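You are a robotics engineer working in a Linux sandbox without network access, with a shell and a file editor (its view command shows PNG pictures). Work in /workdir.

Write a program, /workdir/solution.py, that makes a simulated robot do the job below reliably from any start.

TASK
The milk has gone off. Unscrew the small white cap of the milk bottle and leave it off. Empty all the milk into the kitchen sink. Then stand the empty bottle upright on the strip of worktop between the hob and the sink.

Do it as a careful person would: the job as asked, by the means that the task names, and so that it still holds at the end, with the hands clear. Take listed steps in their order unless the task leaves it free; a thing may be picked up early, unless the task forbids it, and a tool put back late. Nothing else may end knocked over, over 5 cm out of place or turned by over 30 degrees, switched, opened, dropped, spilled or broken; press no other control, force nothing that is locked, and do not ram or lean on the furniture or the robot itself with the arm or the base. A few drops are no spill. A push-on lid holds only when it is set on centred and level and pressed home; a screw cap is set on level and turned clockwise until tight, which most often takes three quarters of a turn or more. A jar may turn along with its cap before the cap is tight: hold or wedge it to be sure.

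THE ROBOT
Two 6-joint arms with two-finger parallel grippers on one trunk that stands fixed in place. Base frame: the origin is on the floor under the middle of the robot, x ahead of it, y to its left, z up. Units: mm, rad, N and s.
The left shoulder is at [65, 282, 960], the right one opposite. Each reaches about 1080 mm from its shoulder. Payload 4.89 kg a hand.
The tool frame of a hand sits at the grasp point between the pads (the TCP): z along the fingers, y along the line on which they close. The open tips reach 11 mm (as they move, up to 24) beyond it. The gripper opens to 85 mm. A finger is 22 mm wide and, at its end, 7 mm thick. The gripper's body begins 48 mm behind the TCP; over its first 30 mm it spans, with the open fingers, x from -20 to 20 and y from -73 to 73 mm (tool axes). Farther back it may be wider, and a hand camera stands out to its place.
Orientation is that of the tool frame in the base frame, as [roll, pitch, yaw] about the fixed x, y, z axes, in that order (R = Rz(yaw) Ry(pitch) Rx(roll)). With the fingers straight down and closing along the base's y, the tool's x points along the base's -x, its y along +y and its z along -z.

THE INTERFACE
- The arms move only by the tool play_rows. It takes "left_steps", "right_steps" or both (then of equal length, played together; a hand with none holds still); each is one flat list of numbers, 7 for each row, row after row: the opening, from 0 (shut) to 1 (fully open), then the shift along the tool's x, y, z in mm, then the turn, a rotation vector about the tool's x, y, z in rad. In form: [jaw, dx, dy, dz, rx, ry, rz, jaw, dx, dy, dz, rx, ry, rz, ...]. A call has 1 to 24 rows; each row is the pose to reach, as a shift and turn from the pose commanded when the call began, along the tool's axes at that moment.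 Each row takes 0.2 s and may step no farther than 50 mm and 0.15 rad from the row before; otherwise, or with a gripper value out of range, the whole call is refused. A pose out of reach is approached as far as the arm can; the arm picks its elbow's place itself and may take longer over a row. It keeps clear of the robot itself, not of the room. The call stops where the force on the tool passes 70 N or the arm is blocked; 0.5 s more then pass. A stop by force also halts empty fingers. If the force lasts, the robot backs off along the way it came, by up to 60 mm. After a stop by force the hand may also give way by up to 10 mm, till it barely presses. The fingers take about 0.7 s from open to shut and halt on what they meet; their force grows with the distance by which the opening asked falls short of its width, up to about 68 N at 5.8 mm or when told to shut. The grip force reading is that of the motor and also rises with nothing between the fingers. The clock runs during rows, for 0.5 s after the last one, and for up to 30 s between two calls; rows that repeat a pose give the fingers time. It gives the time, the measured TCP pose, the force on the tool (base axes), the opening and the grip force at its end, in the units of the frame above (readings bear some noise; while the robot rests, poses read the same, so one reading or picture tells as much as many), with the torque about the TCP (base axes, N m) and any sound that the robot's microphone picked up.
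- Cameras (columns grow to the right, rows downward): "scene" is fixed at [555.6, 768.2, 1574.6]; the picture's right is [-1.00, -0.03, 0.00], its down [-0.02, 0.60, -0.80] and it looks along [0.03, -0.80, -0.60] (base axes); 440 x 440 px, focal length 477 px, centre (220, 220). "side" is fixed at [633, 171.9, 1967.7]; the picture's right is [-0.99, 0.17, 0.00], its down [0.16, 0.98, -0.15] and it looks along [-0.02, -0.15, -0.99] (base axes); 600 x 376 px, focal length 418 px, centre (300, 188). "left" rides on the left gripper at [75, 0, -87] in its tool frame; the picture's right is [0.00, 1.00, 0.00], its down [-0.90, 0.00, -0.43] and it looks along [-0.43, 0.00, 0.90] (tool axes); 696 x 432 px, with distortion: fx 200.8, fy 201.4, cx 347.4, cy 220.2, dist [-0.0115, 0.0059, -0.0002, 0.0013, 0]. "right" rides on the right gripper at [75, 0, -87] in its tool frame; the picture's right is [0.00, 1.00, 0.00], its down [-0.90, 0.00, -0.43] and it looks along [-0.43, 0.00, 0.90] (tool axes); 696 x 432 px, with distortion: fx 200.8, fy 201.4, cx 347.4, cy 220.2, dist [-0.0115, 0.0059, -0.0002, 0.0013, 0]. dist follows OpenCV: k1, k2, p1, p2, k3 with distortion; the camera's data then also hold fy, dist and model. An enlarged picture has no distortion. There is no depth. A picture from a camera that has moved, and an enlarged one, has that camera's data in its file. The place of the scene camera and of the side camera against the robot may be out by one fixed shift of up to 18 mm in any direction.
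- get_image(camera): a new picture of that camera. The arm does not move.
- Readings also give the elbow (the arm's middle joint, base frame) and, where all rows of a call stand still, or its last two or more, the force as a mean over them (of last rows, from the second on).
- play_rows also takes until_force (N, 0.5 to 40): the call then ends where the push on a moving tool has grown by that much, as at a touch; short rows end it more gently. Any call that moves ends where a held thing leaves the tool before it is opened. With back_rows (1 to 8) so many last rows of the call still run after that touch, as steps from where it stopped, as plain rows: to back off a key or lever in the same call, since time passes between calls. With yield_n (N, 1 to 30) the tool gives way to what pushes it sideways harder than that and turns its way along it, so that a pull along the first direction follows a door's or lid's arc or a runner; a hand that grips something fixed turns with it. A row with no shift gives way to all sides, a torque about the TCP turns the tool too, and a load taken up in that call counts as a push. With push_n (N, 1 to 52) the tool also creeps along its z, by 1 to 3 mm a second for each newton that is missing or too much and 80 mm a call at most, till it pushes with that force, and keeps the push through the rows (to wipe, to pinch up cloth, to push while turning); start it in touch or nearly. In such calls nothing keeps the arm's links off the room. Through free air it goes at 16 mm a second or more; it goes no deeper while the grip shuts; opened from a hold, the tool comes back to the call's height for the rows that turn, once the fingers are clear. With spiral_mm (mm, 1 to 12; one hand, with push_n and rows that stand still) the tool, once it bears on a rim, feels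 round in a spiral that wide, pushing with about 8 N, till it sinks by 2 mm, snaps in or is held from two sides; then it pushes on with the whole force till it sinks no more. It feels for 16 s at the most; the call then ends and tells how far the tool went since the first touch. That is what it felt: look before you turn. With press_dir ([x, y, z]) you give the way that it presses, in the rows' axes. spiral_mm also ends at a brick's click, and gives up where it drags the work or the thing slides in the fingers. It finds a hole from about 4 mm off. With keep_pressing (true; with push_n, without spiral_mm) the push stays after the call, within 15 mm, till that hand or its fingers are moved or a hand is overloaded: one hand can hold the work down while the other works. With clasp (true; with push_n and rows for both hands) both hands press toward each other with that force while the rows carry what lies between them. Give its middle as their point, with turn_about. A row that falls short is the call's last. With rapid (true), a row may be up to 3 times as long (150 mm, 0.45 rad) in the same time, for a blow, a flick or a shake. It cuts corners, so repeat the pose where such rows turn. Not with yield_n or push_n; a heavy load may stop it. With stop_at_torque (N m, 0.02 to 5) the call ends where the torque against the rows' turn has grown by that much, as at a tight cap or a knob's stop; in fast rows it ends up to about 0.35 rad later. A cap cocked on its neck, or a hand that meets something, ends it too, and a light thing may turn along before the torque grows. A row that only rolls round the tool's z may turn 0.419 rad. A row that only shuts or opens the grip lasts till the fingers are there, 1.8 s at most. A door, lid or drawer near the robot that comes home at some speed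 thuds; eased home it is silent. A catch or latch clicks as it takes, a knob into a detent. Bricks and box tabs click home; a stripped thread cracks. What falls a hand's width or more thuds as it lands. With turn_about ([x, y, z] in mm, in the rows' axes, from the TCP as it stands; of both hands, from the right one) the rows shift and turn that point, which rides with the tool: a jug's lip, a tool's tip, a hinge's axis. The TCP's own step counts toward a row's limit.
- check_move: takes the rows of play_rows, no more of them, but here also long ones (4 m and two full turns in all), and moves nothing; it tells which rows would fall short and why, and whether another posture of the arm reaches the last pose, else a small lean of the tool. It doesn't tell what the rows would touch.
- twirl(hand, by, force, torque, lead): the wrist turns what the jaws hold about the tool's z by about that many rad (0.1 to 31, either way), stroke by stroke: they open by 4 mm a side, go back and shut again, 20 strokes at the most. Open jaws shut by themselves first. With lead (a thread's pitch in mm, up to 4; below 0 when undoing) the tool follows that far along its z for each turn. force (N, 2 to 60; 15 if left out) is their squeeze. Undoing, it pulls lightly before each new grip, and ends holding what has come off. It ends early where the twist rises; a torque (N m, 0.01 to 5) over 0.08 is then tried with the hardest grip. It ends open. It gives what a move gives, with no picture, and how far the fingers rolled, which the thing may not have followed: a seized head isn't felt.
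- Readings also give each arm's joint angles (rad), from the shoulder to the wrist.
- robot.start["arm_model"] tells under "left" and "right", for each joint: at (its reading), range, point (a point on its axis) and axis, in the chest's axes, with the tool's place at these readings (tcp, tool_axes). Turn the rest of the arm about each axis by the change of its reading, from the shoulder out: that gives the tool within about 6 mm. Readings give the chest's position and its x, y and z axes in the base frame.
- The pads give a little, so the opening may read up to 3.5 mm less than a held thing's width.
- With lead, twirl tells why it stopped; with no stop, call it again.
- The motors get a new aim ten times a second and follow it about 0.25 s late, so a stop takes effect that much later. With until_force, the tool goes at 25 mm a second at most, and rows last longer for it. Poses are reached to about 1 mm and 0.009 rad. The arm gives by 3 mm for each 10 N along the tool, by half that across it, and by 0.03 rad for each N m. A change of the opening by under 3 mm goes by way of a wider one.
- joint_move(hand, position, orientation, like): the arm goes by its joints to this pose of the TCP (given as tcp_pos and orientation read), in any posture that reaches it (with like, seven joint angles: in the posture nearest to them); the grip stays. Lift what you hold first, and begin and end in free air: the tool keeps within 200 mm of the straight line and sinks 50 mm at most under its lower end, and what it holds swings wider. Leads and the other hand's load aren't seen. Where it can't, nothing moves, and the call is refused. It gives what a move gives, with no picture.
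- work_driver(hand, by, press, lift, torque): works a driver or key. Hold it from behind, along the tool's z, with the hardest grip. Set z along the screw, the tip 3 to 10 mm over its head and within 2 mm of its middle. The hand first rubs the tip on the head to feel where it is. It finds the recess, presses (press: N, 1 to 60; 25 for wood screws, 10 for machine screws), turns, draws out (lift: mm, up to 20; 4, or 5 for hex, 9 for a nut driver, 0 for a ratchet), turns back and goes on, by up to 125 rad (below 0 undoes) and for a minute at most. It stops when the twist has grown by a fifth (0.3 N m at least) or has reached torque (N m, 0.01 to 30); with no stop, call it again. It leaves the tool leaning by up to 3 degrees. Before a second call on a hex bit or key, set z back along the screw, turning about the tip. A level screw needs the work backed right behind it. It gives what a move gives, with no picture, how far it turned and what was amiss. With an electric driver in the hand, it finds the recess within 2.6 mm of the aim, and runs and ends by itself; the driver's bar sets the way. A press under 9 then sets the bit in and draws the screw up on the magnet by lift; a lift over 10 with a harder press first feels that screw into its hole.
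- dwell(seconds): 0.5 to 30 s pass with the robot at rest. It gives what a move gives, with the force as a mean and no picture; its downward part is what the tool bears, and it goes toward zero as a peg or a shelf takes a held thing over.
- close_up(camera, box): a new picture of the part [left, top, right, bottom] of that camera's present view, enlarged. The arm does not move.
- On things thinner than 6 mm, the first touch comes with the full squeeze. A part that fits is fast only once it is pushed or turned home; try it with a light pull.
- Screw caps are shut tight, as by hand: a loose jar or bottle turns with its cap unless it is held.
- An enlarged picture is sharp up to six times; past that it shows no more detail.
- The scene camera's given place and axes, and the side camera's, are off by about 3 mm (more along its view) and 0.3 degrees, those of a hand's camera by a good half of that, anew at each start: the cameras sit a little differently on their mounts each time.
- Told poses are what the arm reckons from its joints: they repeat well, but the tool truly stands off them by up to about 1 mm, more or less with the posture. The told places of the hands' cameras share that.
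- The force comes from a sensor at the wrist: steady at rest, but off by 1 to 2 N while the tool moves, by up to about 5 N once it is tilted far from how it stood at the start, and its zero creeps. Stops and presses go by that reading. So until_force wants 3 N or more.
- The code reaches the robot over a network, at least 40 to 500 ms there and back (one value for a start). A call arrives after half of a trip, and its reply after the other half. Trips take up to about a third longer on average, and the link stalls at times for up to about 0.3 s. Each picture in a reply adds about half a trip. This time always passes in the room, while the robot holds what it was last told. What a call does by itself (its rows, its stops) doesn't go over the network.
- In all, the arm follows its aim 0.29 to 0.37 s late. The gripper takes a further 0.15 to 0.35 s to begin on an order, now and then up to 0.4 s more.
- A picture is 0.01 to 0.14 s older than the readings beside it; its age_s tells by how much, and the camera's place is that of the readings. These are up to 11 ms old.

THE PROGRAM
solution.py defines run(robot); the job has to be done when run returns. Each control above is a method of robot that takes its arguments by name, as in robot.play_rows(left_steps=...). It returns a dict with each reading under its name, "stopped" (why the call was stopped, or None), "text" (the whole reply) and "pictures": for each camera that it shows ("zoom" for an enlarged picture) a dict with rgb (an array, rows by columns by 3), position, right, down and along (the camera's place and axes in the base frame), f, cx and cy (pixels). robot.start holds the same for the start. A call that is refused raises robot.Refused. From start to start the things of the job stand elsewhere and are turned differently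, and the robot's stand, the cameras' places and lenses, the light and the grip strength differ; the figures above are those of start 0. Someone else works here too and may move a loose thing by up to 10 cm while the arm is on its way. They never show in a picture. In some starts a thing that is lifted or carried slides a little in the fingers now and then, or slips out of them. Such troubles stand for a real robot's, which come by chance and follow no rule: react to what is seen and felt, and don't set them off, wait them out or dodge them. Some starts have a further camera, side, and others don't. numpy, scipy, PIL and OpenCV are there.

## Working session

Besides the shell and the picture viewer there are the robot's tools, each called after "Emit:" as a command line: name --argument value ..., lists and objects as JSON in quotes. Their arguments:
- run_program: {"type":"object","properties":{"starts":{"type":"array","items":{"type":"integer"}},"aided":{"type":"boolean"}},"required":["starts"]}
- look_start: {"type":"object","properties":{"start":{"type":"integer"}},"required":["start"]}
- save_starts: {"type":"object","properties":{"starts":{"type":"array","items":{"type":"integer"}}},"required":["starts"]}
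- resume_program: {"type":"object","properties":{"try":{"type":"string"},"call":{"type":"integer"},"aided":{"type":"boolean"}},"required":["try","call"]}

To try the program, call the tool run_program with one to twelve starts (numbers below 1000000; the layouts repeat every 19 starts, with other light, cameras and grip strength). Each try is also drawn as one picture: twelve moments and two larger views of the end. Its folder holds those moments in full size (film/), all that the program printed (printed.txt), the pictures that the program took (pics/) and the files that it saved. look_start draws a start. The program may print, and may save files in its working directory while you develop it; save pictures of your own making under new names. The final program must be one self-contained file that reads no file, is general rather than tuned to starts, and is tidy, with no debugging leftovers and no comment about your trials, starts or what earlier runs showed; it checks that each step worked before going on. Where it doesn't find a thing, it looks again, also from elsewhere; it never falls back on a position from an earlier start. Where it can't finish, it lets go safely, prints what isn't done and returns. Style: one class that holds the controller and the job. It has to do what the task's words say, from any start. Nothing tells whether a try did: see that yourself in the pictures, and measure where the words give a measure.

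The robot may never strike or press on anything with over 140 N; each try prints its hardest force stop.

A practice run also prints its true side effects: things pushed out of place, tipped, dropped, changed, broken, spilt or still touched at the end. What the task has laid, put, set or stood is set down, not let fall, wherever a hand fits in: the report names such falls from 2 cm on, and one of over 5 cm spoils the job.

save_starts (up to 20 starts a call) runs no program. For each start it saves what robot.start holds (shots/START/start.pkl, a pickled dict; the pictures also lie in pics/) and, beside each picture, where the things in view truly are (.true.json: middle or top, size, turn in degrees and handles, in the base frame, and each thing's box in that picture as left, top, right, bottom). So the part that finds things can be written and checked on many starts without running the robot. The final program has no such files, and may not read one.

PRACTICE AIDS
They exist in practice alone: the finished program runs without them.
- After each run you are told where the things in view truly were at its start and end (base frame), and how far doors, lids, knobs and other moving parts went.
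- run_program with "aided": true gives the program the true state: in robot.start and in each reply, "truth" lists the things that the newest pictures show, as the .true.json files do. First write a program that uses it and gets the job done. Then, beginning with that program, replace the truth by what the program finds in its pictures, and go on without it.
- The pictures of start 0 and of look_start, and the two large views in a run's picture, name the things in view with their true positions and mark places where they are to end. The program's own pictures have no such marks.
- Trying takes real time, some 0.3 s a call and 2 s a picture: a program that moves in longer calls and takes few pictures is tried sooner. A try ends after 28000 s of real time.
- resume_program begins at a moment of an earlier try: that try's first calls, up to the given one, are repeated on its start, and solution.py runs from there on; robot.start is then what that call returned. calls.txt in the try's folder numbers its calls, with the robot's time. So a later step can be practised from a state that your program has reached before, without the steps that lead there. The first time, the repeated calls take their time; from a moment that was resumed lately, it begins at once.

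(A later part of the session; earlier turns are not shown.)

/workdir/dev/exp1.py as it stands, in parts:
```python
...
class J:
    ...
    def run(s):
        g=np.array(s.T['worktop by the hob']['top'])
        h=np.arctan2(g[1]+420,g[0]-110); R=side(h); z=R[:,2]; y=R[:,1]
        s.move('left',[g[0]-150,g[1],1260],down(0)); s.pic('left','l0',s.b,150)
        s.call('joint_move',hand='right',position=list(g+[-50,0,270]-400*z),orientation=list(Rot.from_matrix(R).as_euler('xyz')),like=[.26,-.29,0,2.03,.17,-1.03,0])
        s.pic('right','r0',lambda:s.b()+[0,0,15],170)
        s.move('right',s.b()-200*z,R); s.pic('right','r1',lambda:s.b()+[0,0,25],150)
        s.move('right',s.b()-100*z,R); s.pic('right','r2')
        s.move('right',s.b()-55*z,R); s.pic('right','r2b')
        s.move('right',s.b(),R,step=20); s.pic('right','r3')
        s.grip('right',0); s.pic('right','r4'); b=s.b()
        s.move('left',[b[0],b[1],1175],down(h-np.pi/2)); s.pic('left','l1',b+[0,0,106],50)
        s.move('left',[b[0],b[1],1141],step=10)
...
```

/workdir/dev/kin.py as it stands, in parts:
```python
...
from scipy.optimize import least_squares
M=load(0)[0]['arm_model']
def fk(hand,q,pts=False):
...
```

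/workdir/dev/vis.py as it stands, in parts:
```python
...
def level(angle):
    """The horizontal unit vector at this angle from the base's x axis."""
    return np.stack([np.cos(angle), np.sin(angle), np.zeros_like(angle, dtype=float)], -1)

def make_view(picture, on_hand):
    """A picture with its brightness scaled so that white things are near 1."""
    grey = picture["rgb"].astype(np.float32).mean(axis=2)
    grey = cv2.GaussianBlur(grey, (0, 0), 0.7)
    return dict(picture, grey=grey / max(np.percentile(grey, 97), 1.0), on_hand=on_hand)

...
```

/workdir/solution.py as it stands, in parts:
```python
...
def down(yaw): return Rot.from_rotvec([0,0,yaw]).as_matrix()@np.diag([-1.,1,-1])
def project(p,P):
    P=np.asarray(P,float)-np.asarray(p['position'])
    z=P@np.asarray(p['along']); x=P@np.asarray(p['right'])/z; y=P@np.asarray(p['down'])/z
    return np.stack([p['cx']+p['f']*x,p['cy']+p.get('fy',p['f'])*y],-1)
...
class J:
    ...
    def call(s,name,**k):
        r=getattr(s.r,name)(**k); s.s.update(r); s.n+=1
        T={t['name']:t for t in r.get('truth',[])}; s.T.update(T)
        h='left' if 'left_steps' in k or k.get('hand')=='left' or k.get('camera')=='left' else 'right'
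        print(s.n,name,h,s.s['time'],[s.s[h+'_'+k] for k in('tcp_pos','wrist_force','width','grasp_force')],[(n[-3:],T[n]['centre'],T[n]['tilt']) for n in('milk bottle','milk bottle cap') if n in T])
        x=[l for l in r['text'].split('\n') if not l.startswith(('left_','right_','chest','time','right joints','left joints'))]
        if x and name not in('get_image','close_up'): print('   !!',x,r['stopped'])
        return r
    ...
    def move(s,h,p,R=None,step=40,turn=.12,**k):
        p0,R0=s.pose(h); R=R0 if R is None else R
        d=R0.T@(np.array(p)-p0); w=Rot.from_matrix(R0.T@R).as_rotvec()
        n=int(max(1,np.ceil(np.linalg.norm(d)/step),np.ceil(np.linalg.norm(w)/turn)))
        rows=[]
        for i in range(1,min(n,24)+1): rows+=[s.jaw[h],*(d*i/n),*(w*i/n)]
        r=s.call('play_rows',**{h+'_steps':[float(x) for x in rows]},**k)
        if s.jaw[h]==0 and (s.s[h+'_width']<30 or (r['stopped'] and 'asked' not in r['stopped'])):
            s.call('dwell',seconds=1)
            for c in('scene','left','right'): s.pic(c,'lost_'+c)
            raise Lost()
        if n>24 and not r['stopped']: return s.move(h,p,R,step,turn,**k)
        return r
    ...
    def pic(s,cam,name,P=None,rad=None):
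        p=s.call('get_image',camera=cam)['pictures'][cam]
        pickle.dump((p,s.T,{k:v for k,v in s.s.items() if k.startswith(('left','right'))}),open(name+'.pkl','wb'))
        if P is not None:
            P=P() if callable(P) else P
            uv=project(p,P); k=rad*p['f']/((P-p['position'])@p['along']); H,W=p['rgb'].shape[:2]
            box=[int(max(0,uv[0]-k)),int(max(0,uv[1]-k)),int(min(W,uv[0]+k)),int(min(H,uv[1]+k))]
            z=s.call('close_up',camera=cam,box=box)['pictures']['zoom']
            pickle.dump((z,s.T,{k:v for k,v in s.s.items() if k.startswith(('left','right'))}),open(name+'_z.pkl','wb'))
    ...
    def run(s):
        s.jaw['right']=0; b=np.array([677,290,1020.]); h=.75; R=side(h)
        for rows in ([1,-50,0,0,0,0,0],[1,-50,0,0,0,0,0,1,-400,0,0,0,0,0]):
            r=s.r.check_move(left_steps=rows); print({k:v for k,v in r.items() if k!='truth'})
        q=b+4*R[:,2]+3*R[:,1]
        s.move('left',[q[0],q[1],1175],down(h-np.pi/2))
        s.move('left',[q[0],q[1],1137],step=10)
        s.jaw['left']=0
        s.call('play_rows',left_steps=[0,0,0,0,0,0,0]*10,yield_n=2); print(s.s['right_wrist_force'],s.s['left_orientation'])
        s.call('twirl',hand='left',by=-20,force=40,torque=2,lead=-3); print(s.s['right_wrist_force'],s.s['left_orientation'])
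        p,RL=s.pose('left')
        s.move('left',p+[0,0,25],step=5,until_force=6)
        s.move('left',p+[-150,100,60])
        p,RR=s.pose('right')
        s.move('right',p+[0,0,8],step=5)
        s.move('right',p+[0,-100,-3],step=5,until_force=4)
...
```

```bash
cd /workdir && cat > dev/main.py <<'E'
"""Uncap the milk bottle, empty it into the sink and stand it between hob and sink.

The right hand holds the bottle from the side, camera uppermost; the left hand
unscrews the cap from above. Things are found by fitting their outlines to the
pictures. Units: mm, rad, N and s, in the base frame.
"""
import itertools

import cv2
import numpy as np
from scipy.ndimage import map_coordinates
from scipy.spatial.transform import Rotation

UP = np.array([0.0, 0.0, 1.0])

# Sizes of the things; pairs are (front to back, left to right).
HOB_SIZE, HOB_SETBACK = np.array([491.0, 288.0]), 104.0
BOWL_SIZE, RIM_WIDTH = np.array([326.0, 454.0]), 38.0
BODY_RADIUS, NECK_RADIUS, CAP_RADIUS = 30.7, 18.0, 21.6
SHOULDER_AT, NECK_AT, MOUTH_AT = 155.0, 201.0, 220.0
CAP_HEIGHT, CAP_TOP = 14.0, 223.0

# How they are handled.
GRIP_AT = 100.0           # height of the grip on the bottle
CAP_GRIP = 4.0            # TCP over the cap's top; the finger tips then just cover its side
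CLEARANCE = 16.0          # of the carried bottle over the worktop
POUR_HEADING = 0.5        # of the right hand, from the kitchen's back direction
FIRST_FLOW, FULL_TILT = 1.0, 2.15
EMPTY_WEIGHT = 3.2        # the most that the bottle weighs without milk

# Least outline scores that count as found.
HOB_SEEN, SINK_SEEN, BOTTLE_SEEN = 0.35, 0.17, 0.48


def unit(vectors):
    return vectors / np.maximum(np.linalg.norm(vectors, axis=-1, keepdims=True), 1e-9)


def level(angle):
    """The horizontal unit vector at this angle from the base's x axis."""
    return np.stack([np.cos(angle), np.sin(angle), np.zeros_like(angle, dtype=float)], -1)


def turn(x=0.0, y=0.0, z=0.0):
    return Rotation.from_rotvec([x, y, z]).as_matrix()


def from_above(heading, lean=0.0):
    """Tool axes with the fingers down, leaning toward the heading, and the camera behind."""
    return turn(z=heading) @ turn(y=np.pi - lean)


def from_side(heading, roll=0.0, dip=0.0):
    """Tool axes with the fingers level along the heading and, unrolled, the camera on top."""
    return np.column_stack([UP, level(heading - np.pi / 2), level(heading)]) @ turn(z=roll) @ turn(y=-dip)


def make_view(picture, camera):
    """A picture with its brightness scaled so that white things are near 1."""
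    grey = cv2.GaussianBlur(picture["rgb"].astype(np.float32).mean(axis=2), (0, 0), 0.7)
    axes = {key: np.asarray(picture[key], float) for key in ("position", "right", "down", "along")}
    return {**picture, **axes, "grey": grey / max(np.percentile(grey, 97), 1.0),
            "on_hand": camera in ("left", "right")}


def project(view, points):
    """Columns and rows of points, and which of them the picture shows clear of its own hand."""
    rays = points - view["position"]
    depth = rays @ view["along"]
    x = rays @ view["right"] / np.maximum(depth, 1.0)
    y = rays @ view["down"] / np.maximum(depth, 1.0)
    r2 = x * x + y * y
    seen = (depth > 1.0) & (r2 < 5.0)
    if view["on_hand"]:
        seen &= y < np.interp(abs(x), [0.31, 0.33, 0.48, 0.70, 1.10, 1.75], [0.62, 0.12, 0.12, 0.36, 0.42, 0.85])
    if view.get("dist") is not None:
        k1, k2, p1, p2, k3 = view["dist"]
        gain = 1 + r2 * (k1 + r2 * (k2 + r2 * k3))
        x, y = (x * gain + 2 * p1 * x * y + p2 * (r2 + 2 * x * x),
                y * gain + 2 * p2 * x * y + p1 * (r2 + 2 * y * y))
    column = view["cx"] + view["f"] * x
    row = view["cy"] + view.get("fy", view["f"]) * y
    height, width = view["grey"].shape
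    return column, row, seen & (column > 1) & (column < width - 1) & (row > 1) & (row < height - 1)


def brightness(view, points):
    """The brightness at points, NaN where the picture doesn't show them."""
    column, row, seen = project(view, points)
    places = [np.where(seen, row, 1) - 0.5, np.where(seen, column, 1) - 0.5]
    return np.where(seen, map_coordinates(view["grey"], places, order=1), np.nan)


def edge_strength(view, points, normals, gap, contrast):
    """How much brighter it is just inside an outline than just outside it, from -1 to 1."""
    pixel = np.linalg.norm(points - view["position"], axis=-1, keepdims=True) / view["f"]
    reach = normals * np.maximum(gap, 0.8 * pixel)
    step = brightness(view, points - reach) - brightness(view, points + reach)
    return step / (abs(step) + contrast)


def seen_mean(strengths):
    """The mean along each outline over what is in view; a mostly hidden outline counts for less."""
    seen = np.isfinite(strengths).sum(axis=1)
    return np.nansum(strengths, axis=1) / np.maximum(seen, 0.8 * strengths.shape[1])


def best_fit(score, guess, span, step, gap, halvings, keep=6):
    """Coarse-to-fine grid search within guess +- span; gives the best parameters and their score."""
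    step = np.array(step, float)
    counts = np.ceil(np.array(span) / step).astype(int)
    grid = np.array(list(itertools.product(*[range(-n, n + 1) for n in counts])))
    near = np.array(list(itertools.product(*[range(-2, 3) if n else [0] for n in counts])))
    trials = guess + grid * step
    for _ in range(halvings + 1):
        scores = np.concatenate([score(part, gap) for part in np.array_split(trials, len(trials) // 2000 + 1)])
        best = trials[np.argsort(-scores)[:keep]]
        step, gap = step / 2, gap / 2
        trials = np.unique((best[:, None] + near * step).reshape(-1, len(step)).round(6), axis=0)
    return best[0], scores.max()


def rectangle(size, sides=((1, 0), (-1, 0), (0, 1), (0, -1))):
    """Rows of x, y and outward normal along the given sides of a rectangle round the origin."""
    along = np.linspace(-0.42, 0.42, 9)
    normals = np.repeat(sides, len(along), axis=0)
    return np.hstack([(normals / 2 + np.tile(along, len(sides))[:, None] * normals[:, ::-1]) * size, normals])


def fixture_score(views, outline, trials, gap):
    """Evidence for a level outline that is lighter along its normals; trials are rows of x, y, z, yaw."""
    axes = np.stack([level(trials[:, 3]), level(trials[:, 3] + np.pi / 2)], 1)
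    points, normals = trials[:, None, :3] + outline[:, :2] @ axes, outline[:, 2:] @ axes
    return -seen_mean(np.hstack([edge_strength(view, points, normals, gap, 0.3) for view in views]))


def bottle_score(view, feet, axes, gap, capped):
    """Evidence for the bottle's silhouette with its foot at each of feet, rising along axes."""
    top, top_radius = (CAP_TOP, CAP_RADIUS) if capped else (MOUTH_AT, NECK_RADIUS)
    heights = np.r_[np.arange(15, 110, 12), np.arange(110, top - 1, 4.0)][:, None]
    radii = np.interp(heights, [SHOULDER_AT, NECK_AT], [BODY_RADIUS, NECK_RADIUS])
    radii[heights > CAP_TOP - CAP_HEIGHT] = top_radius
    taper = (NECK_RADIUS - BODY_RADIUS) / (NECK_AT - SHOULDER_AT) * ((heights > SHOULDER_AT) & (heights < NECK_AT))
    feet, axes = feet[:, None], np.broadcast_to(axes, feet.shape)[:, None]
    eye_height = np.sum((view["position"] - feet) * axes, axis=-1, keepdims=True)
    eye = view["position"] - feet - eye_height * axes
    toward = unit(eye)
    across = np.cross(axes, toward)
    cos = np.clip((radii + taper * (eye_height - heights)) / (np.linalg.norm(eye, axis=-1, keepdims=True) + 1e-9), -1, 1)
    parts = []
    for side in (-1, 1):
        outward = cos * toward + side * np.sqrt(1 - cos ** 2) * across
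        parts.append(edge_strength(view, feet + heights * axes + radii * outward, outward, gap, 0.08))
    arc = np.linspace(-1, 1, 10)[:, None]
    outward = np.sin(arc) * across + np.cos(arc) * toward * np.sign(top - eye_height)
    parts.append(edge_strength(view, feet + top * axes + top_radius * outward, axes + 0.7 * outward, gap, 0.08))
    strengths = np.hstack(parts)
    return seen_mean(np.maximum(strengths, -0.3 * strengths))


class MilkJob:
    """The controller and the job. A step that goes wrong raises RuntimeError and is tried again."""

    def __init__(self, robot):
        self.robot = robot
        self.state = dict(robot.start)
        self.jaws = {"left": 1.0, "right": 1.0}
        self.corner = self.yaw = None    # the kitchen's frame: the hob's front corner nearest the sink
        self.bowl = None                 # the middle of the sink bowl in that frame
        self.heading = None              # of the right hand when it takes the bottle
        self.foot = None                 # where the bottle was last seen standing
        self.hold = None                 # the bottle in the hand: grip height, offsets along y and z, lean
        self.free_force = 0.0            # upward force on the empty right hand
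        self.capped = True

    # ---- Arms

    def call(self, control, **arguments):
        reply = getattr(self.robot, control)(**arguments)
        self.state.update(reply)
        return reply

    def pose(self, hand):
        axes = Rotation.from_euler("xyz", self.state[f"{hand}_orientation"]).as_matrix()
        return np.array(self.state[f"{hand}_tcp_pos"], float), axes

    def width(self, hand):
        return self.state[f"{hand}_width"]

    def rows(self, hand, poses):
        position, axes = self.pose(hand)
        rows = [[self.jaws[hand], *(axes.T @ (p - position)), *Rotation.from_matrix(axes.T @ a).as_rotvec()]
                for p, a in poses]
        return {f"{hand}_steps": np.ravel(rows).tolist()}

    def in_reach(self, hand, *poses):
        return "fall short" not in self.robot.check_move(**self.rows(hand, poses))["text"]

    def move(self, hand, position, axes=None, step=35.0, swing=0.12, touch=None):
        """Move in a straight line. With touch (N), stop at such a force and tell whether it came."""
        axes = self.pose(hand)[1] if axes is None else axes
        options = {"until_force": touch} if touch else {}
        for _ in range(12):
            start, start_axes = self.pose(hand)
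            shift, rotation = position - start, Rotation.from_matrix(start_axes.T @ axes).as_rotvec()
            count = int(max(np.linalg.norm(shift) / step, np.linalg.norm(rotation) / swing)) + 1
            parts = np.arange(1, min(count, 24) + 1) / count
            poses = [(start + part * shift, start_axes @ turn(*(part * rotation))) for part in parts]
            stopped = self.call("play_rows", **self.rows(hand, poses), **options)["stopped"]
            if stopped and touch and "as was asked" in stopped:
                return True
            if stopped:
                raise RuntimeError(stopped)
            if count <= 24 and np.linalg.norm(position - self.pose(hand)[0]) < 5:
                return False
        raise RuntimeError(f"the {hand} hand can't reach its place")

    def set_jaws(self, hand, opening):
        self.jaws[hand] = opening
        self.call("play_rows", **{f"{hand}_steps": [opening, 0, 0, 0, 0, 0, 0] * 2})

    def load(self, seconds=0.5):
        """The weight that the right hand bears."""
        return self.free_force - self.call("dwell", seconds=seconds)["right_wrist_force"][2]

    def look(self, camera):
        return make_view(self.call("get_image", camera=camera)["pictures"][camera], camera)

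    # ---- The kitchen

    def spot(self, back, left, up=0.0):
        """The point that lies so far from the hob's corner."""
        return self.corner + turn(z=self.yaw) @ [back, left, up]

    def in_kitchen(self, point):
        return (point - self.corner) @ turn(z=self.yaw)

    def strip_width(self):
        return -self.bowl[1] - BOWL_SIZE[1] / 2 - RIM_WIDTH

    def strip_spot(self, back=80.0, up=0.0):
        """A point on the middle line of the strip between hob and sink."""
        return self.spot(back, -self.strip_width() / 2, up)

    def cap_spot(self):
        """The bare worktop in front of the hob."""
        return self.spot(-HOB_SETBACK / 2 + 10, 90)

    def fit_kitchen(self, views, guess, span, step, gap):
        """Find the hob, with the worktop's edge before it, and the sink to its right."""
        front_edge = rectangle(HOB_SIZE + [2 * HOB_SETBACK, 0], [(-1, 0)]) * [1, 1, -1, -1]
        outline = np.vstack([rectangle(HOB_SIZE), front_edge])
        hob, hob_score = best_fit(lambda t, g: fixture_score(views, outline, t, g), guess, span, step, gap, 3, keep=4)
        rim = rectangle(BOWL_SIZE + 2 * RIM_WIDTH, [(-1, 0), (0, 1), (0, -1)])
        outline = np.vstack([rectangle(BOWL_SIZE), rim])
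        guess = np.r_[hob[:3] + 700 * level(hob[3] - np.pi / 2), hob[3]]
        sink, sink_score = best_fit(lambda t, g: fixture_score(views, outline, t, g),
                                    guess, [120, 220, 0, 0], [10, 10, 1, 1], 12, 1)
        self.yaw = hob[3]
        self.corner = hob[:3] - turn(z=self.yaw) @ np.r_[HOB_SIZE / 2, 0]
        self.bowl = self.in_kitchen(sink[:3])[:2]
        return hob_score, sink_score

    def survey(self):
        """Find the kitchen from afar, then measure it from both hands' lookouts."""
        views = [make_view(picture, camera) for camera, picture in self.robot.start["pictures"].items()]
        start = self.pose("left")[0]
        for shift, lean in (([0, 0, 0], 0.55), ([30, 60, 20], 0.7), ([-30, 30, 0], 0.4)):
            self.move("left", start + shift, from_above(0, lean))
            view = self.look("left")
            scores = self.fit_kitchen(views + [view, view], [900, 400, 910, 0], [300, 450, 40, 0.2], [25, 25, 40, 0.1], 32)
            if scores[0] > 0.5 * HOB_SEEN and scores[1] > 0.5 * SINK_SEEN:
                self.left_to_lookout()
                self.right_to_lookout()
                near_views = [self.look("left"), self.look("right"), view]
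                guess = np.r_[self.spot(*HOB_SIZE / 2), self.yaw]
                scores = self.fit_kitchen(near_views, guess, [40, 40, 30, 0.04], [10, 10, 10, 0.02], 16)
                if scores[0] > HOB_SEEN and scores[1] > SINK_SEEN:
                    return
        raise RuntimeError("the hob and the sink were not found")

    def left_to_lookout(self):
        self.move("left", self.strip_spot(back=-70, up=365), from_above(self.yaw, 0.4))

    def right_to_lookout(self, swerve=0.0):
        """Bring the right hand, level and with its wrist turned over, to where it sees the whole strip."""
        middle = self.strip_spot()
        mount = np.array(self.robot.start["arm_model"]["right"]["point"][0]) + self.state["chest position"]
        self.heading = np.arctan2(middle[1] - mount[1], middle[0] - mount[0])
        axes = from_side(self.heading + swerve, dip=0.02)
        position = middle - 400 * level(self.heading + swerve) + 250 * UP
        if self.state["right_joint angles"][5] < 0:
            self.move("right", position, axes)
        else:
            self.call("joint_move", hand="right", position=position.tolist(),
                      orientation=Rotation.from_matrix(axes).as_euler("xyz").tolist(),
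                      like=[0.3, -0.2, 0.0, 2.0, 0.2, -1.1, 0.0])

    # ---- Finding and taking the bottle

    def fit_standing(self, views, guess, span):
        """The foot of the bottle if the views show it standing within span of the guess."""
        def score(feet, gap):
            return np.mean([bottle_score(view, feet, UP, gap, self.capped) for view in views], axis=0)

        rough, _ = best_fit(score, np.r_[guess[:2], self.corner[2]], [span, span, 0], [4, 4, 1], 4, 1)
        foot, found = best_fit(score, rough, [8, 8, 4], [2, 2, 2], 2, 1)
        return foot if found > BOTTLE_SEEN else None

    def find_bottle(self):
        """Look for the standing bottle from the lookout, and from either side of it."""
        for swerve in (0.0, -0.25, 0.2):
            self.right_to_lookout(swerve)
            foot = self.fit_standing([self.look("right")], self.strip_spot(), 240)
            if foot is not None:
                return foot
        raise RuntimeError("the bottle is not to be seen standing on the worktop")

    def held_bottle(self, holds, position, axes):
        """Feet and axes of the bottle for the given holds of a hand at this pose."""
        height, across, ahead, lean = np.moveaxis(np.asarray(holds)[..., None], -2, 0)
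        axis = np.cos(lean) * axes[:, 0] + np.sin(lean) * axes[:, 2]
        return position + across * axes[:, 1] + ahead * axes[:, 2] - height * axis, axis

    def fit_hold(self, expected, span):
        """How the bottle lies between the right fingers, or None if the hand's camera doesn't show it."""
        view = self.look("right")
        pose = self.pose("right")

        def score(holds, gap):
            change = abs(holds - expected) @ [0.0006, 0.0, 0.001, 0.1]
            return bottle_score(view, *self.held_bottle(holds, *pose), gap, self.capped) - change

        hold, found = best_fit(score, expected, span, [4, 2, 4, 0.06], 2, 2)
        return hold if found > 0.75 * BOTTLE_SEEN else None

    def back_off(self, distance):
        """Draw the right hand straight back till it is that far from where the bottle stood."""
        position, axes = self.pose("right")
        ahead = unit(axes[:, 2] * [1, 1, 0])
        way = distance - (self.foot - position) @ ahead
        if way > 5:
            self.move("right", position - way * ahead, step=20)

    def approach_bottle(self):
        """Close in on the bottle, looking after every step; False if it isn't where it was."""
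        axes = from_side(self.heading)
        for distance in (230, 160, 105, 60):
            self.move("right", self.foot + GRIP_AT * UP - distance * axes[:, 2], axes, step=25)
            foot = self.fit_standing([self.look("right")], self.foot, 130)
            if foot is None:
                return False
            moved = np.linalg.norm(foot - self.foot) > 20 and distance < 200
            self.foot = foot
            if moved:
                return False
        return not self.move("right", self.foot + GRIP_AT * UP, axes, step=5, touch=5)

    def grip_bottle(self):
        """Centre the open fingers on the bottle that stands between them and shut them."""
        for _ in range(3):
            position, axes = self.pose("right")
            hold = self.fit_hold(np.array([position[2] - self.foot[2], 0, 0, 0]), [8, 12, 24, 0])
            if hold is None:
                return False
            self.foot = self.held_bottle(hold, position, axes)[0]
            if np.all(abs(hold[:3] - [GRIP_AT, 0, 0]) < [6, 2.5, 5]):
                break
            self.move("right", self.foot + GRIP_AT * UP, step=5, touch=5)
        self.free_force -= self.load()
        self.set_jaws("right", 0.0)
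        if abs(self.width("right") - 2 * BODY_RADIUS) > 7:
            self.set_jaws("right", 1.0)
            return False
        self.hold = hold
        return True

    def take_bottle(self):
        for _ in range(6):
            if self.foot is not None:
                self.back_off(240)
            self.foot = self.find_bottle()
            if self.approach_bottle() and self.grip_bottle():
                return
        raise RuntimeError("the bottle could not be gripped")

    # ---- Carrying the bottle

    def check_hold(self):
        """Make sure that the bottle is still held, and measure how it now lies in the fingers."""
        if self.width("right") < NECK_RADIUS:
            raise RuntimeError("the bottle has slipped out of the fingers")
        hold = self.fit_hold(self.hold, [48, 2, 8, 0.42])
        if hold is not None:
            self.hold = hold

    def has_slid(self):
        return abs(self.hold[0] - GRIP_AT) > 22 or abs(self.hold[3]) > 0.12

    def hand_over(self, spot, axes, clearance=CLEARANCE):
        """Where the hand must be, turned so, for the bottle's foot to clear the spot by that much."""
        foot, axis = self.held_bottle(self.hold * [1, 0, 1, 1], np.zeros(3), axes)
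        return spot - foot + (clearance + BODY_RADIUS * np.hypot(axis[0], axis[1])) * UP

    def spot_below(self):
        """The point of the worktop under the held bottle's foot."""
        foot = self.held_bottle(self.hold * [1, 0, 1, 1], *self.pose("right"))[0]
        return np.r_[foot[:2], self.corner[2]]

    def upright_axes(self, heading=None):
        """Tool axes that hold the bottle upright, also if it leans in the fingers."""
        if heading is None:
            ahead = self.pose("right")[1][:, 2]
            heading = np.arctan2(ahead[1], ahead[0])
        lean = self.hold[3] if abs(self.hold[3]) > 0.08 else 0.0
        return from_side(heading, dip=max(-lean, -0.12))

    def lift(self):
        """Raise the bottle just clear of the worktop; grip it anew if it has slid far."""
        extra = 0.0
        for _ in range(8):
            if self.has_slid():
                self.regrip()
                extra = 0.0
            axes = self.upright_axes()
            self.move("right", self.hand_over(self.spot_below(), axes, CLEARANCE + extra), axes, step=4)
            self.check_hold()
            wanted = self.hand_over(self.spot_below(), axes)[2]
            if self.pose("right")[0][2] > wanted - 6 and not self.has_slid():
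                if self.load() > 1.0:
                    return
                extra += 4.0
        raise RuntimeError("the bottle doesn't come up with the hand")

    def carry(self, spot, heading):
        """Carry the bottle upright to just over the spot, in short legs that end at any touch."""
        self.lift()
        for _ in range(16):
            way = spot - self.spot_below()
            part = min(1.0, 70 / max(np.linalg.norm(way), 1.0))
            axes = self.upright_axes(heading)
            goal = self.hand_over(self.spot_below() + part * way, axes)
            touched = self.move("right", goal, axes, step=5, swing=0.03, touch=3.5)
            self.check_hold()
            if touched or self.pose("right")[0][2] < self.hand_over(spot, axes)[2] - 6:
                self.lift()
            elif part == 1.0:
                return
        raise RuntimeError("the bottle could not be carried to its place")

    def set_down(self):
        """Lower the upright bottle till the worktop bears it."""
        spot, axes = self.spot_below(), self.upright_axes()
        if abs(axes[2, 2] - self.pose("right")[1][2, 2]) > 0.03:
            self.move("right", self.hand_over(spot, axes), axes, step=5, swing=0.04)
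        for _ in range(4):
            if self.load() < 0.9:
                self.foot = self.spot_below()
                return
            if not self.move("right", self.hand_over(spot, axes, -12), axes, step=1.5, touch=3.5):
                break
        raise RuntimeError("the bottle doesn't meet the worktop")

    def release(self):
        self.set_jaws("right", 0.8)
        self.set_jaws("right", 1.0)
        self.hold = None

    def regrip(self):
        """Stand the bottle where it is and grip it at the proper height again."""
        self.set_down()
        self.release()
        ahead = self.pose("right")[1][:, 2]
        self.move("right", self.foot + GRIP_AT * UP, from_side(np.arctan2(ahead[1], ahead[0])), step=8, swing=0.05)
        if not self.grip_bottle():
            raise RuntimeError("the bottle could not be gripped anew")

    # ---- The cap

    def holds_cap(self):
        return self.jaws["left"] == 0 and abs(self.width("left") - 2 * CAP_RADIUS) < 5

    def over_cap(self, height):
        """The left hand's pose that far above its grip on the cap, with its camera clear of the right hand's."""
        foot, axis = self.held_bottle(self.hold * [1, 0, 1, 0], *self.pose("right"))
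        return foot + CAP_TOP * axis + (CAP_GRIP + height) * UP, from_above(self.heading - np.pi / 2)

    def unscrew_cap(self):
        """Twist the cap off the standing, held bottle and lift it clear of the neck."""
        crowded = np.linalg.norm(self.spot_below() - self.cap_spot()) < 135
        if crowded or not self.in_reach("left", self.over_cap(40), self.over_cap(0)):
            self.carry(self.strip_spot(back=40), self.heading)
        self.set_down()
        self.set_jaws("left", 1.0)
        self.move("left", *self.over_cap(40))
        if self.move("left", *self.over_cap(0), step=5, touch=6):
            raise RuntimeError("the left fingers met the bottle's top")
        self.set_jaws("left", 0.0)
        if abs(self.width("left") - 2 * NECK_RADIUS + 1) < 3:
            self.capped = False
            return
        if not self.holds_cap():
            raise RuntimeError("the left fingers missed the cap")
        for _ in range(3):
            reply = self.call("twirl", hand="left", by=-20, force=40, torque=2, lead=-3)
            if "come off" in reply["text"]:
                break
        else:
            raise RuntimeError("the cap doesn't come off")
        if self.move("left", self.pose("left")[0] + 22 * UP, step=4, touch=8) or not self.holds_cap():
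            raise RuntimeError("the cap doesn't come up with the hand")
        self.capped = False

    def put_cap_down(self):
        """Carry the cap to the worktop, unwinding the wrist on the way, and set it down."""
        position, axes = self.pose("left")
        spot = self.cap_spot()
        wound = self.state["left_joint angles"][6]
        for part in (0.5, 1.0):
            self.move("left", position + part * (spot - position) * [1, 1, 0], axes @ turn(z=part * wound), step=20)
        self.move("left", spot + (CAP_HEIGHT + CAP_GRIP + 20) * UP, step=25)
        if not self.holds_cap():
            raise RuntimeError("the cap has slipped out of the fingers")
        self.move("left", spot + (CAP_HEIGHT + CAP_GRIP - 10) * UP, step=2, touch=4)

    def withdraw_left(self):
        """Open the left hand and take it straight up, then back to its lookout."""
        if self.jaws["left"] == 0:
            self.set_jaws("left", 0.75)
        position, axes = self.pose("left")
        position[2] = max(position[2], self.corner[2] + CAP_TOP + 40)
        self.move("left", position)
        wound = self.state["left_joint angles"][6]
        if abs(wound) > 1.5:
            self.move("left", position, axes @ turn(z=wound / 2))
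        self.jaws["left"] = 1.0
        self.left_to_lookout()

    # ---- The job

    def remove_cap(self):
        self.unscrew_cap()
        if self.holds_cap():
            self.put_cap_down()
        self.withdraw_left()

    def pouring_spot(self, tilt):
        """Where the foot is at this tilt: on the worktop's side of the rim, with the mouth well over the bowl."""
        toward = level(POUR_HEADING - np.pi / 2)
        advance = 50 * np.clip(tilt / FIRST_FLOW, 0, 1)
        back = self.bowl[0] - 20 - (MOUTH_AT + 50) * toward[0]
        left = -self.strip_width() + BODY_RADIUS + 10
        return self.spot(*([back, left, 0] + advance * toward))

    def tilt_to(self, tilt, swing, touch=None):
        """Roll the bottle about its foot, which stays low over the worktop and the sink's rim."""
        axes = from_side(self.yaw + POUR_HEADING, roll=tilt)
        for attempt in range(4):
            position = self.hand_over(self.pouring_spot(tilt), axes, CLEARANCE + 5 * attempt)
            position[2] = max(position[2], self.corner[2] + 105)
            touched = self.move("right", position, axes, step=8, swing=swing, touch=touch)
            if touched:
                self.move("right", self.pose("right")[0] + CLEARANCE * UP, step=4)
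            self.check_hold()
            if not touched:
                return
        raise RuntimeError("the bottle meets something as it tilts")

    def tilt(self):
        axes = self.pose("right")[1]
        return np.arctan2(-axes[2, 1], axes[2, 0])

    def raise_bottle(self):
        for tilt in (1.5, FIRST_FLOW, 0.66, 0.33, 0.0):
            if tilt < self.tilt() - 0.05:
                self.tilt_to(tilt, 0.06, touch=3.5 if tilt < FIRST_FLOW else None)

    def empty_bottle(self):
        self.carry(self.pouring_spot(0), self.yaw + POUR_HEADING)
        for tilt in (0.33, 0.66, FIRST_FLOW):
            self.tilt_to(tilt, 0.05, touch=4)
        for tilt in (1.3, 1.6, 1.9, FULL_TILT):
            self.tilt_to(tilt, 0.0135)
        weight = self.load(3)
        for _ in range(10):
            before, weight = weight, self.load(3)
            if before - weight < 0.15:
                break
        self.raise_bottle()
        if self.load(2) > EMPTY_WEIGHT:
            raise RuntimeError("the bottle is still too heavy to be empty")

    def stand_bottle(self):
        goal = self.strip_spot()
        self.carry(goal, self.heading)
        self.set_down()
        self.release()
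        self.back_off(170)
        foot = self.fit_standing([self.look("right")], goal, 130)
        if foot is None or abs(self.in_kitchen(foot)[1] / self.strip_width() + 0.5) > 0.25:
            raise RuntimeError("the bottle doesn't stand on the strip")

    def recover(self):
        """After a mishap, bring both hands to a state from which a step can begin."""
        if self.holds_cap() and not self.capped:
            self.put_cap_down()
        self.withdraw_left()
        if self.hold is not None and self.width("right") < NECK_RADIUS:
            self.foot = self.spot_below()
            self.release()
        if self.hold is not None:
            self.raise_bottle()

    def let_go(self):
        """Stand a bottle that is still held on the worktop and take the hands away."""
        self.recover()
        if self.hold is not None:
            self.set_down()
            self.release()
            self.back_off(170)

    def attempt(self, step):
        """Run a step; tell whether it went through."""
        try:
            step()
        except (RuntimeError, self.robot.Refused) as trouble:
            print(f"Trouble: {trouble}")
            return False
        return True

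    def persist(self, step):
        """Do a step with the bottle in hand, recovering and trying again if it fails."""
        for _ in range(4):
            if (self.hold is not None or self.attempt(self.take_bottle)) and self.attempt(step):
                return True
            self.attempt(self.recover)
        return False

    def run(self):
        steps = [("take the cap off", self.remove_cap),
                 ("empty the milk into the sink", self.empty_bottle),
                 ("stand the bottle between hob and sink", self.stand_bottle)]
        if self.attempt(self.survey):
            while steps and self.persist(steps[0][1]):
                steps.pop(0)
            if steps:
                self.attempt(self.let_go)
        print("Not done: " + "; ".join(name for name, _ in steps) if steps else "Done.")


def run(robot):
    MilkJob(robot).run()
E
cat > dev/debug_tail.py <<'E'


# ======== development wrapper ========
import pickle as _pk, sys as _sys
_bf = best_fit
def best_fit(*a, **k):
    r = _bf(*a, **k)
    print('      fit', _sys._getframe(1).f_code.co_name, np.round(r[0], 2).tolist(), round(float(r[1]), 2))
    return r
class Debug(MilkJob):
    n = 0
    T = {}
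    def call(s, control, **k):
        r = MilkJob.call(s, control, **k); s.n += 1
        T = {t['name']: t for t in r.get('truth', [])}; s.T.update(T)
        h = 'left' if 'left_steps' in k or k.get('hand') == 'left' or k.get('camera') == 'left' else 'right'
        f = _sys._getframe(1); names = []
        while f.f_code.co_name not in ('attempt', 'run'): names.append(f.f_code.co_name); f = f.f_back
        print(s.n, '<'.join(names[:3]), h[0], s.state['time'], *[s.state[h + '_' + k] for k in ('tcp_pos', 'wrist_force', 'width', 'grasp_force')], *[(n[-3:], [int(x) for x in T[n]['centre']], T[n]['tilt']) for n in ('milk bottle', 'milk bottle cap') if n in T and (h == 'left' or n[-1] == 'e')])
        x = [l[:110] for l in r['text'].split('\n') if not l.startswith(('left_', 'right_', 'chest', 'time', 'right joints', 'left joints'))]
        if x and control not in ('get_image', 'close_up'): print('   !!', x)
        for c, p in r.get('pictures', {}).items():
            _pk.dump((p, dict(s.T), {k: v for k, v in s.state.items() if k.startswith(('left', 'right'))}), open('p%03d.pkl' % s.n, 'wb'))
        return r
def run(robot):
    j = Debug(robot); j.T.update({t['name']: t for t in robot.start.get('truth', [])}); j.run(); print('\n' * 3000)
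E
cat dev/main.py dev/debug_tail.py > solution.py; python3 -c "import solution"; df -h /workdir | tail -1
```

```text
/dev/vda        252G  2.1G   80G   3% /
```

Emit:
run_program --starts '[0,2,3]' --aided true

```text
start 0: the program ran to its end; ended at 23 s after 18 calls; force stops 0; side effects: none; picture: runs/008_start0/film.png
truly, at the start (base frame, mm): milk bottle middle [677.0, 290.0, 1020.0], turned -26.0 degrees; sink bowl middle [837.0, -140.0, 752.0], turned -90.0 degrees; worktop by the hob top [730.0, 250.0, 910.0], turned -90.0 degrees; milk bottle cap middle [677.0, 290.0, 1126.0], turned -26.0 degrees
truly, at the end (base frame, mm): milk bottle middle [677.0, 290.0, 1020.0], turned -26.0 degrees; sink bowl middle [837.0, -140.0, 752.0], turned -90.0 degrees; worktop by the hob top [730.0, 250.0, 910.0], turned -90.0 degrees; milk bottle cap middle [677.0, 290.0, 1126.0], turned -26.0 degrees; fan slider middle [880.0, 302.0, 1488.0], slid to 0.0 (shut 0.0, open 36.0); back hob knob middle [660.0, 445.0, 920.0], turned to 240.0 degrees (shut 240.0, open 0.0)
truly, parts that move: back hob knob turns from 240 (shut) to 0 (open) degrees: 240 at the start, 240 to 240 on the way, 240 at the end; fan slider slides from 0 (shut) to 36 (open) mm: 0 at the start, 0 to 0 on the way, 0 at the end; kitchen window handle turns from 0 (shut) to 90 (open) degrees: 90 at the start, 90 to 90 on the way, 90 at the end

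start 2: the program ran to its end; ended at 28 s after 18 calls; force stops 0; side effects: none; picture: runs/008_start2/film.png
truly, at the start (base frame, mm): milk bottle middle [702.0, 255.0, 1020.0], turned -63.0 degrees; sink bowl middle [886.0, -140.0, 752.0], turned -90.0 degrees; worktop by the hob top [780.0, 250.0, 910.0], turned -90.0 degrees; milk bottle cap middle [702.0, 255.0, 1126.0], turned -63.0 degrees
truly, at the end (base frame, mm): milk bottle middle [702.0, 255.0, 1020.0], turned -63.0 degrees; sink bowl middle [886.0, -140.0, 752.0], turned -90.0 degrees; worktop by the hob top [780.0, 250.0, 910.0], turned -90.0 degrees; milk bottle cap middle [702.0, 255.0, 1126.0], turned -63.0 degrees; fan slider middle [930.0, 302.0, 1488.0], slid to 0.0 (shut 0.0, open 36.0); back hob knob middle [710.0, 445.0, 920.0], turned to 240.0 degrees (shut 240.0, open 0.0)
truly, parts that move: back hob knob turns from 240 (shut) to 0 (open) degrees: 240 at the start, 240 to 240 on the way, 240 at the end; fan slider slides from 0 (shut) to 36 (open) mm: 0 at the start, 0 to 0 on the way, 0 at the end; kitchen window handle turns from 0 (shut) to 90 (open) degrees: 90 at the start, 90 to 90 on the way, 90 at the end

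start 3: the program ran to its end; ended at 197 s after 91 calls; force stops 0; side effects: none; picture: runs/008_start3/film.png
truly, at the start (base frame, mm): milk bottle middle [707.0, 259.0, 1020.0], turned -19.0 degrees; sink bowl middle [887.0, -190.0, 752.0], turned -90.0 degrees; worktop by the hob top [780.0, 200.0, 910.0], turned -90.0 degrees; milk bottle cap middle [707.0, 259.0, 1126.0], turned -19.0 degrees; kitchen window handle middle [275.0, 628.0, 1280.0], turned to 90.0 degrees (shut 0.0, open 90.0)
truly, at the end (base frame, mm): milk bottle middle [738.0, 185.0, 1020.0], turned -25.0 degrees; sink bowl middle [887.0, -190.0, 752.0], turned -90.0 degrees; worktop by the hob top [780.0, 200.0, 910.0], turned -90.0 degrees; milk bottle cap middle [617.0, 390.0, 917.0], turned -154.0 degrees; back hob knob middle [710.0, 395.0, 920.0], turned to 240.0 degrees (shut 240.0, open 0.0); serving spoon middle [1049.0, 55.0, 1031.0], turned -90.0 degrees; front hob knob middle [710.0, 495.0, 920.0], turned to 240.0 degrees (shut 240.0, open 0.0)
truly, parts that move: kitchen window handle turns from 0 (shut) to 90 (open) degrees: 90 at the start, 90 to 90 on the way, 90 at the end; back hob knob turns from 240 (shut) to 0 (open) degrees: 240 at the start, 240 to 240 on the way, 240 at the end; fan slider slides from 0 (shut) to 36 (open) mm: 0 at the start, 0 to 0 on the way, 0 at the end; front hob knob turns from 240 (shut) to 0 (open) degrees: 240 at the start, 240 to 240 on the way, 240 at the end; washer power button slides from 0 (shut) to 2 (open) mm: -0 at the start, -0 to -0 on the way, -0 at the end; oven door turns from 0 (shut) to 88 (open) degrees: -0 at the start, -0 to -0 on the way, -0 at the end; kitchen tap spout turns from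 0 (shut) to 60 (open) degrees: 0 at the start, 0 to 0 on the way, 0 at the end; kitchen tap lever turns from 0 (shut) to 40 (open) degrees: 0 at the start, 0 to 0 on the way, 0 at the end
```

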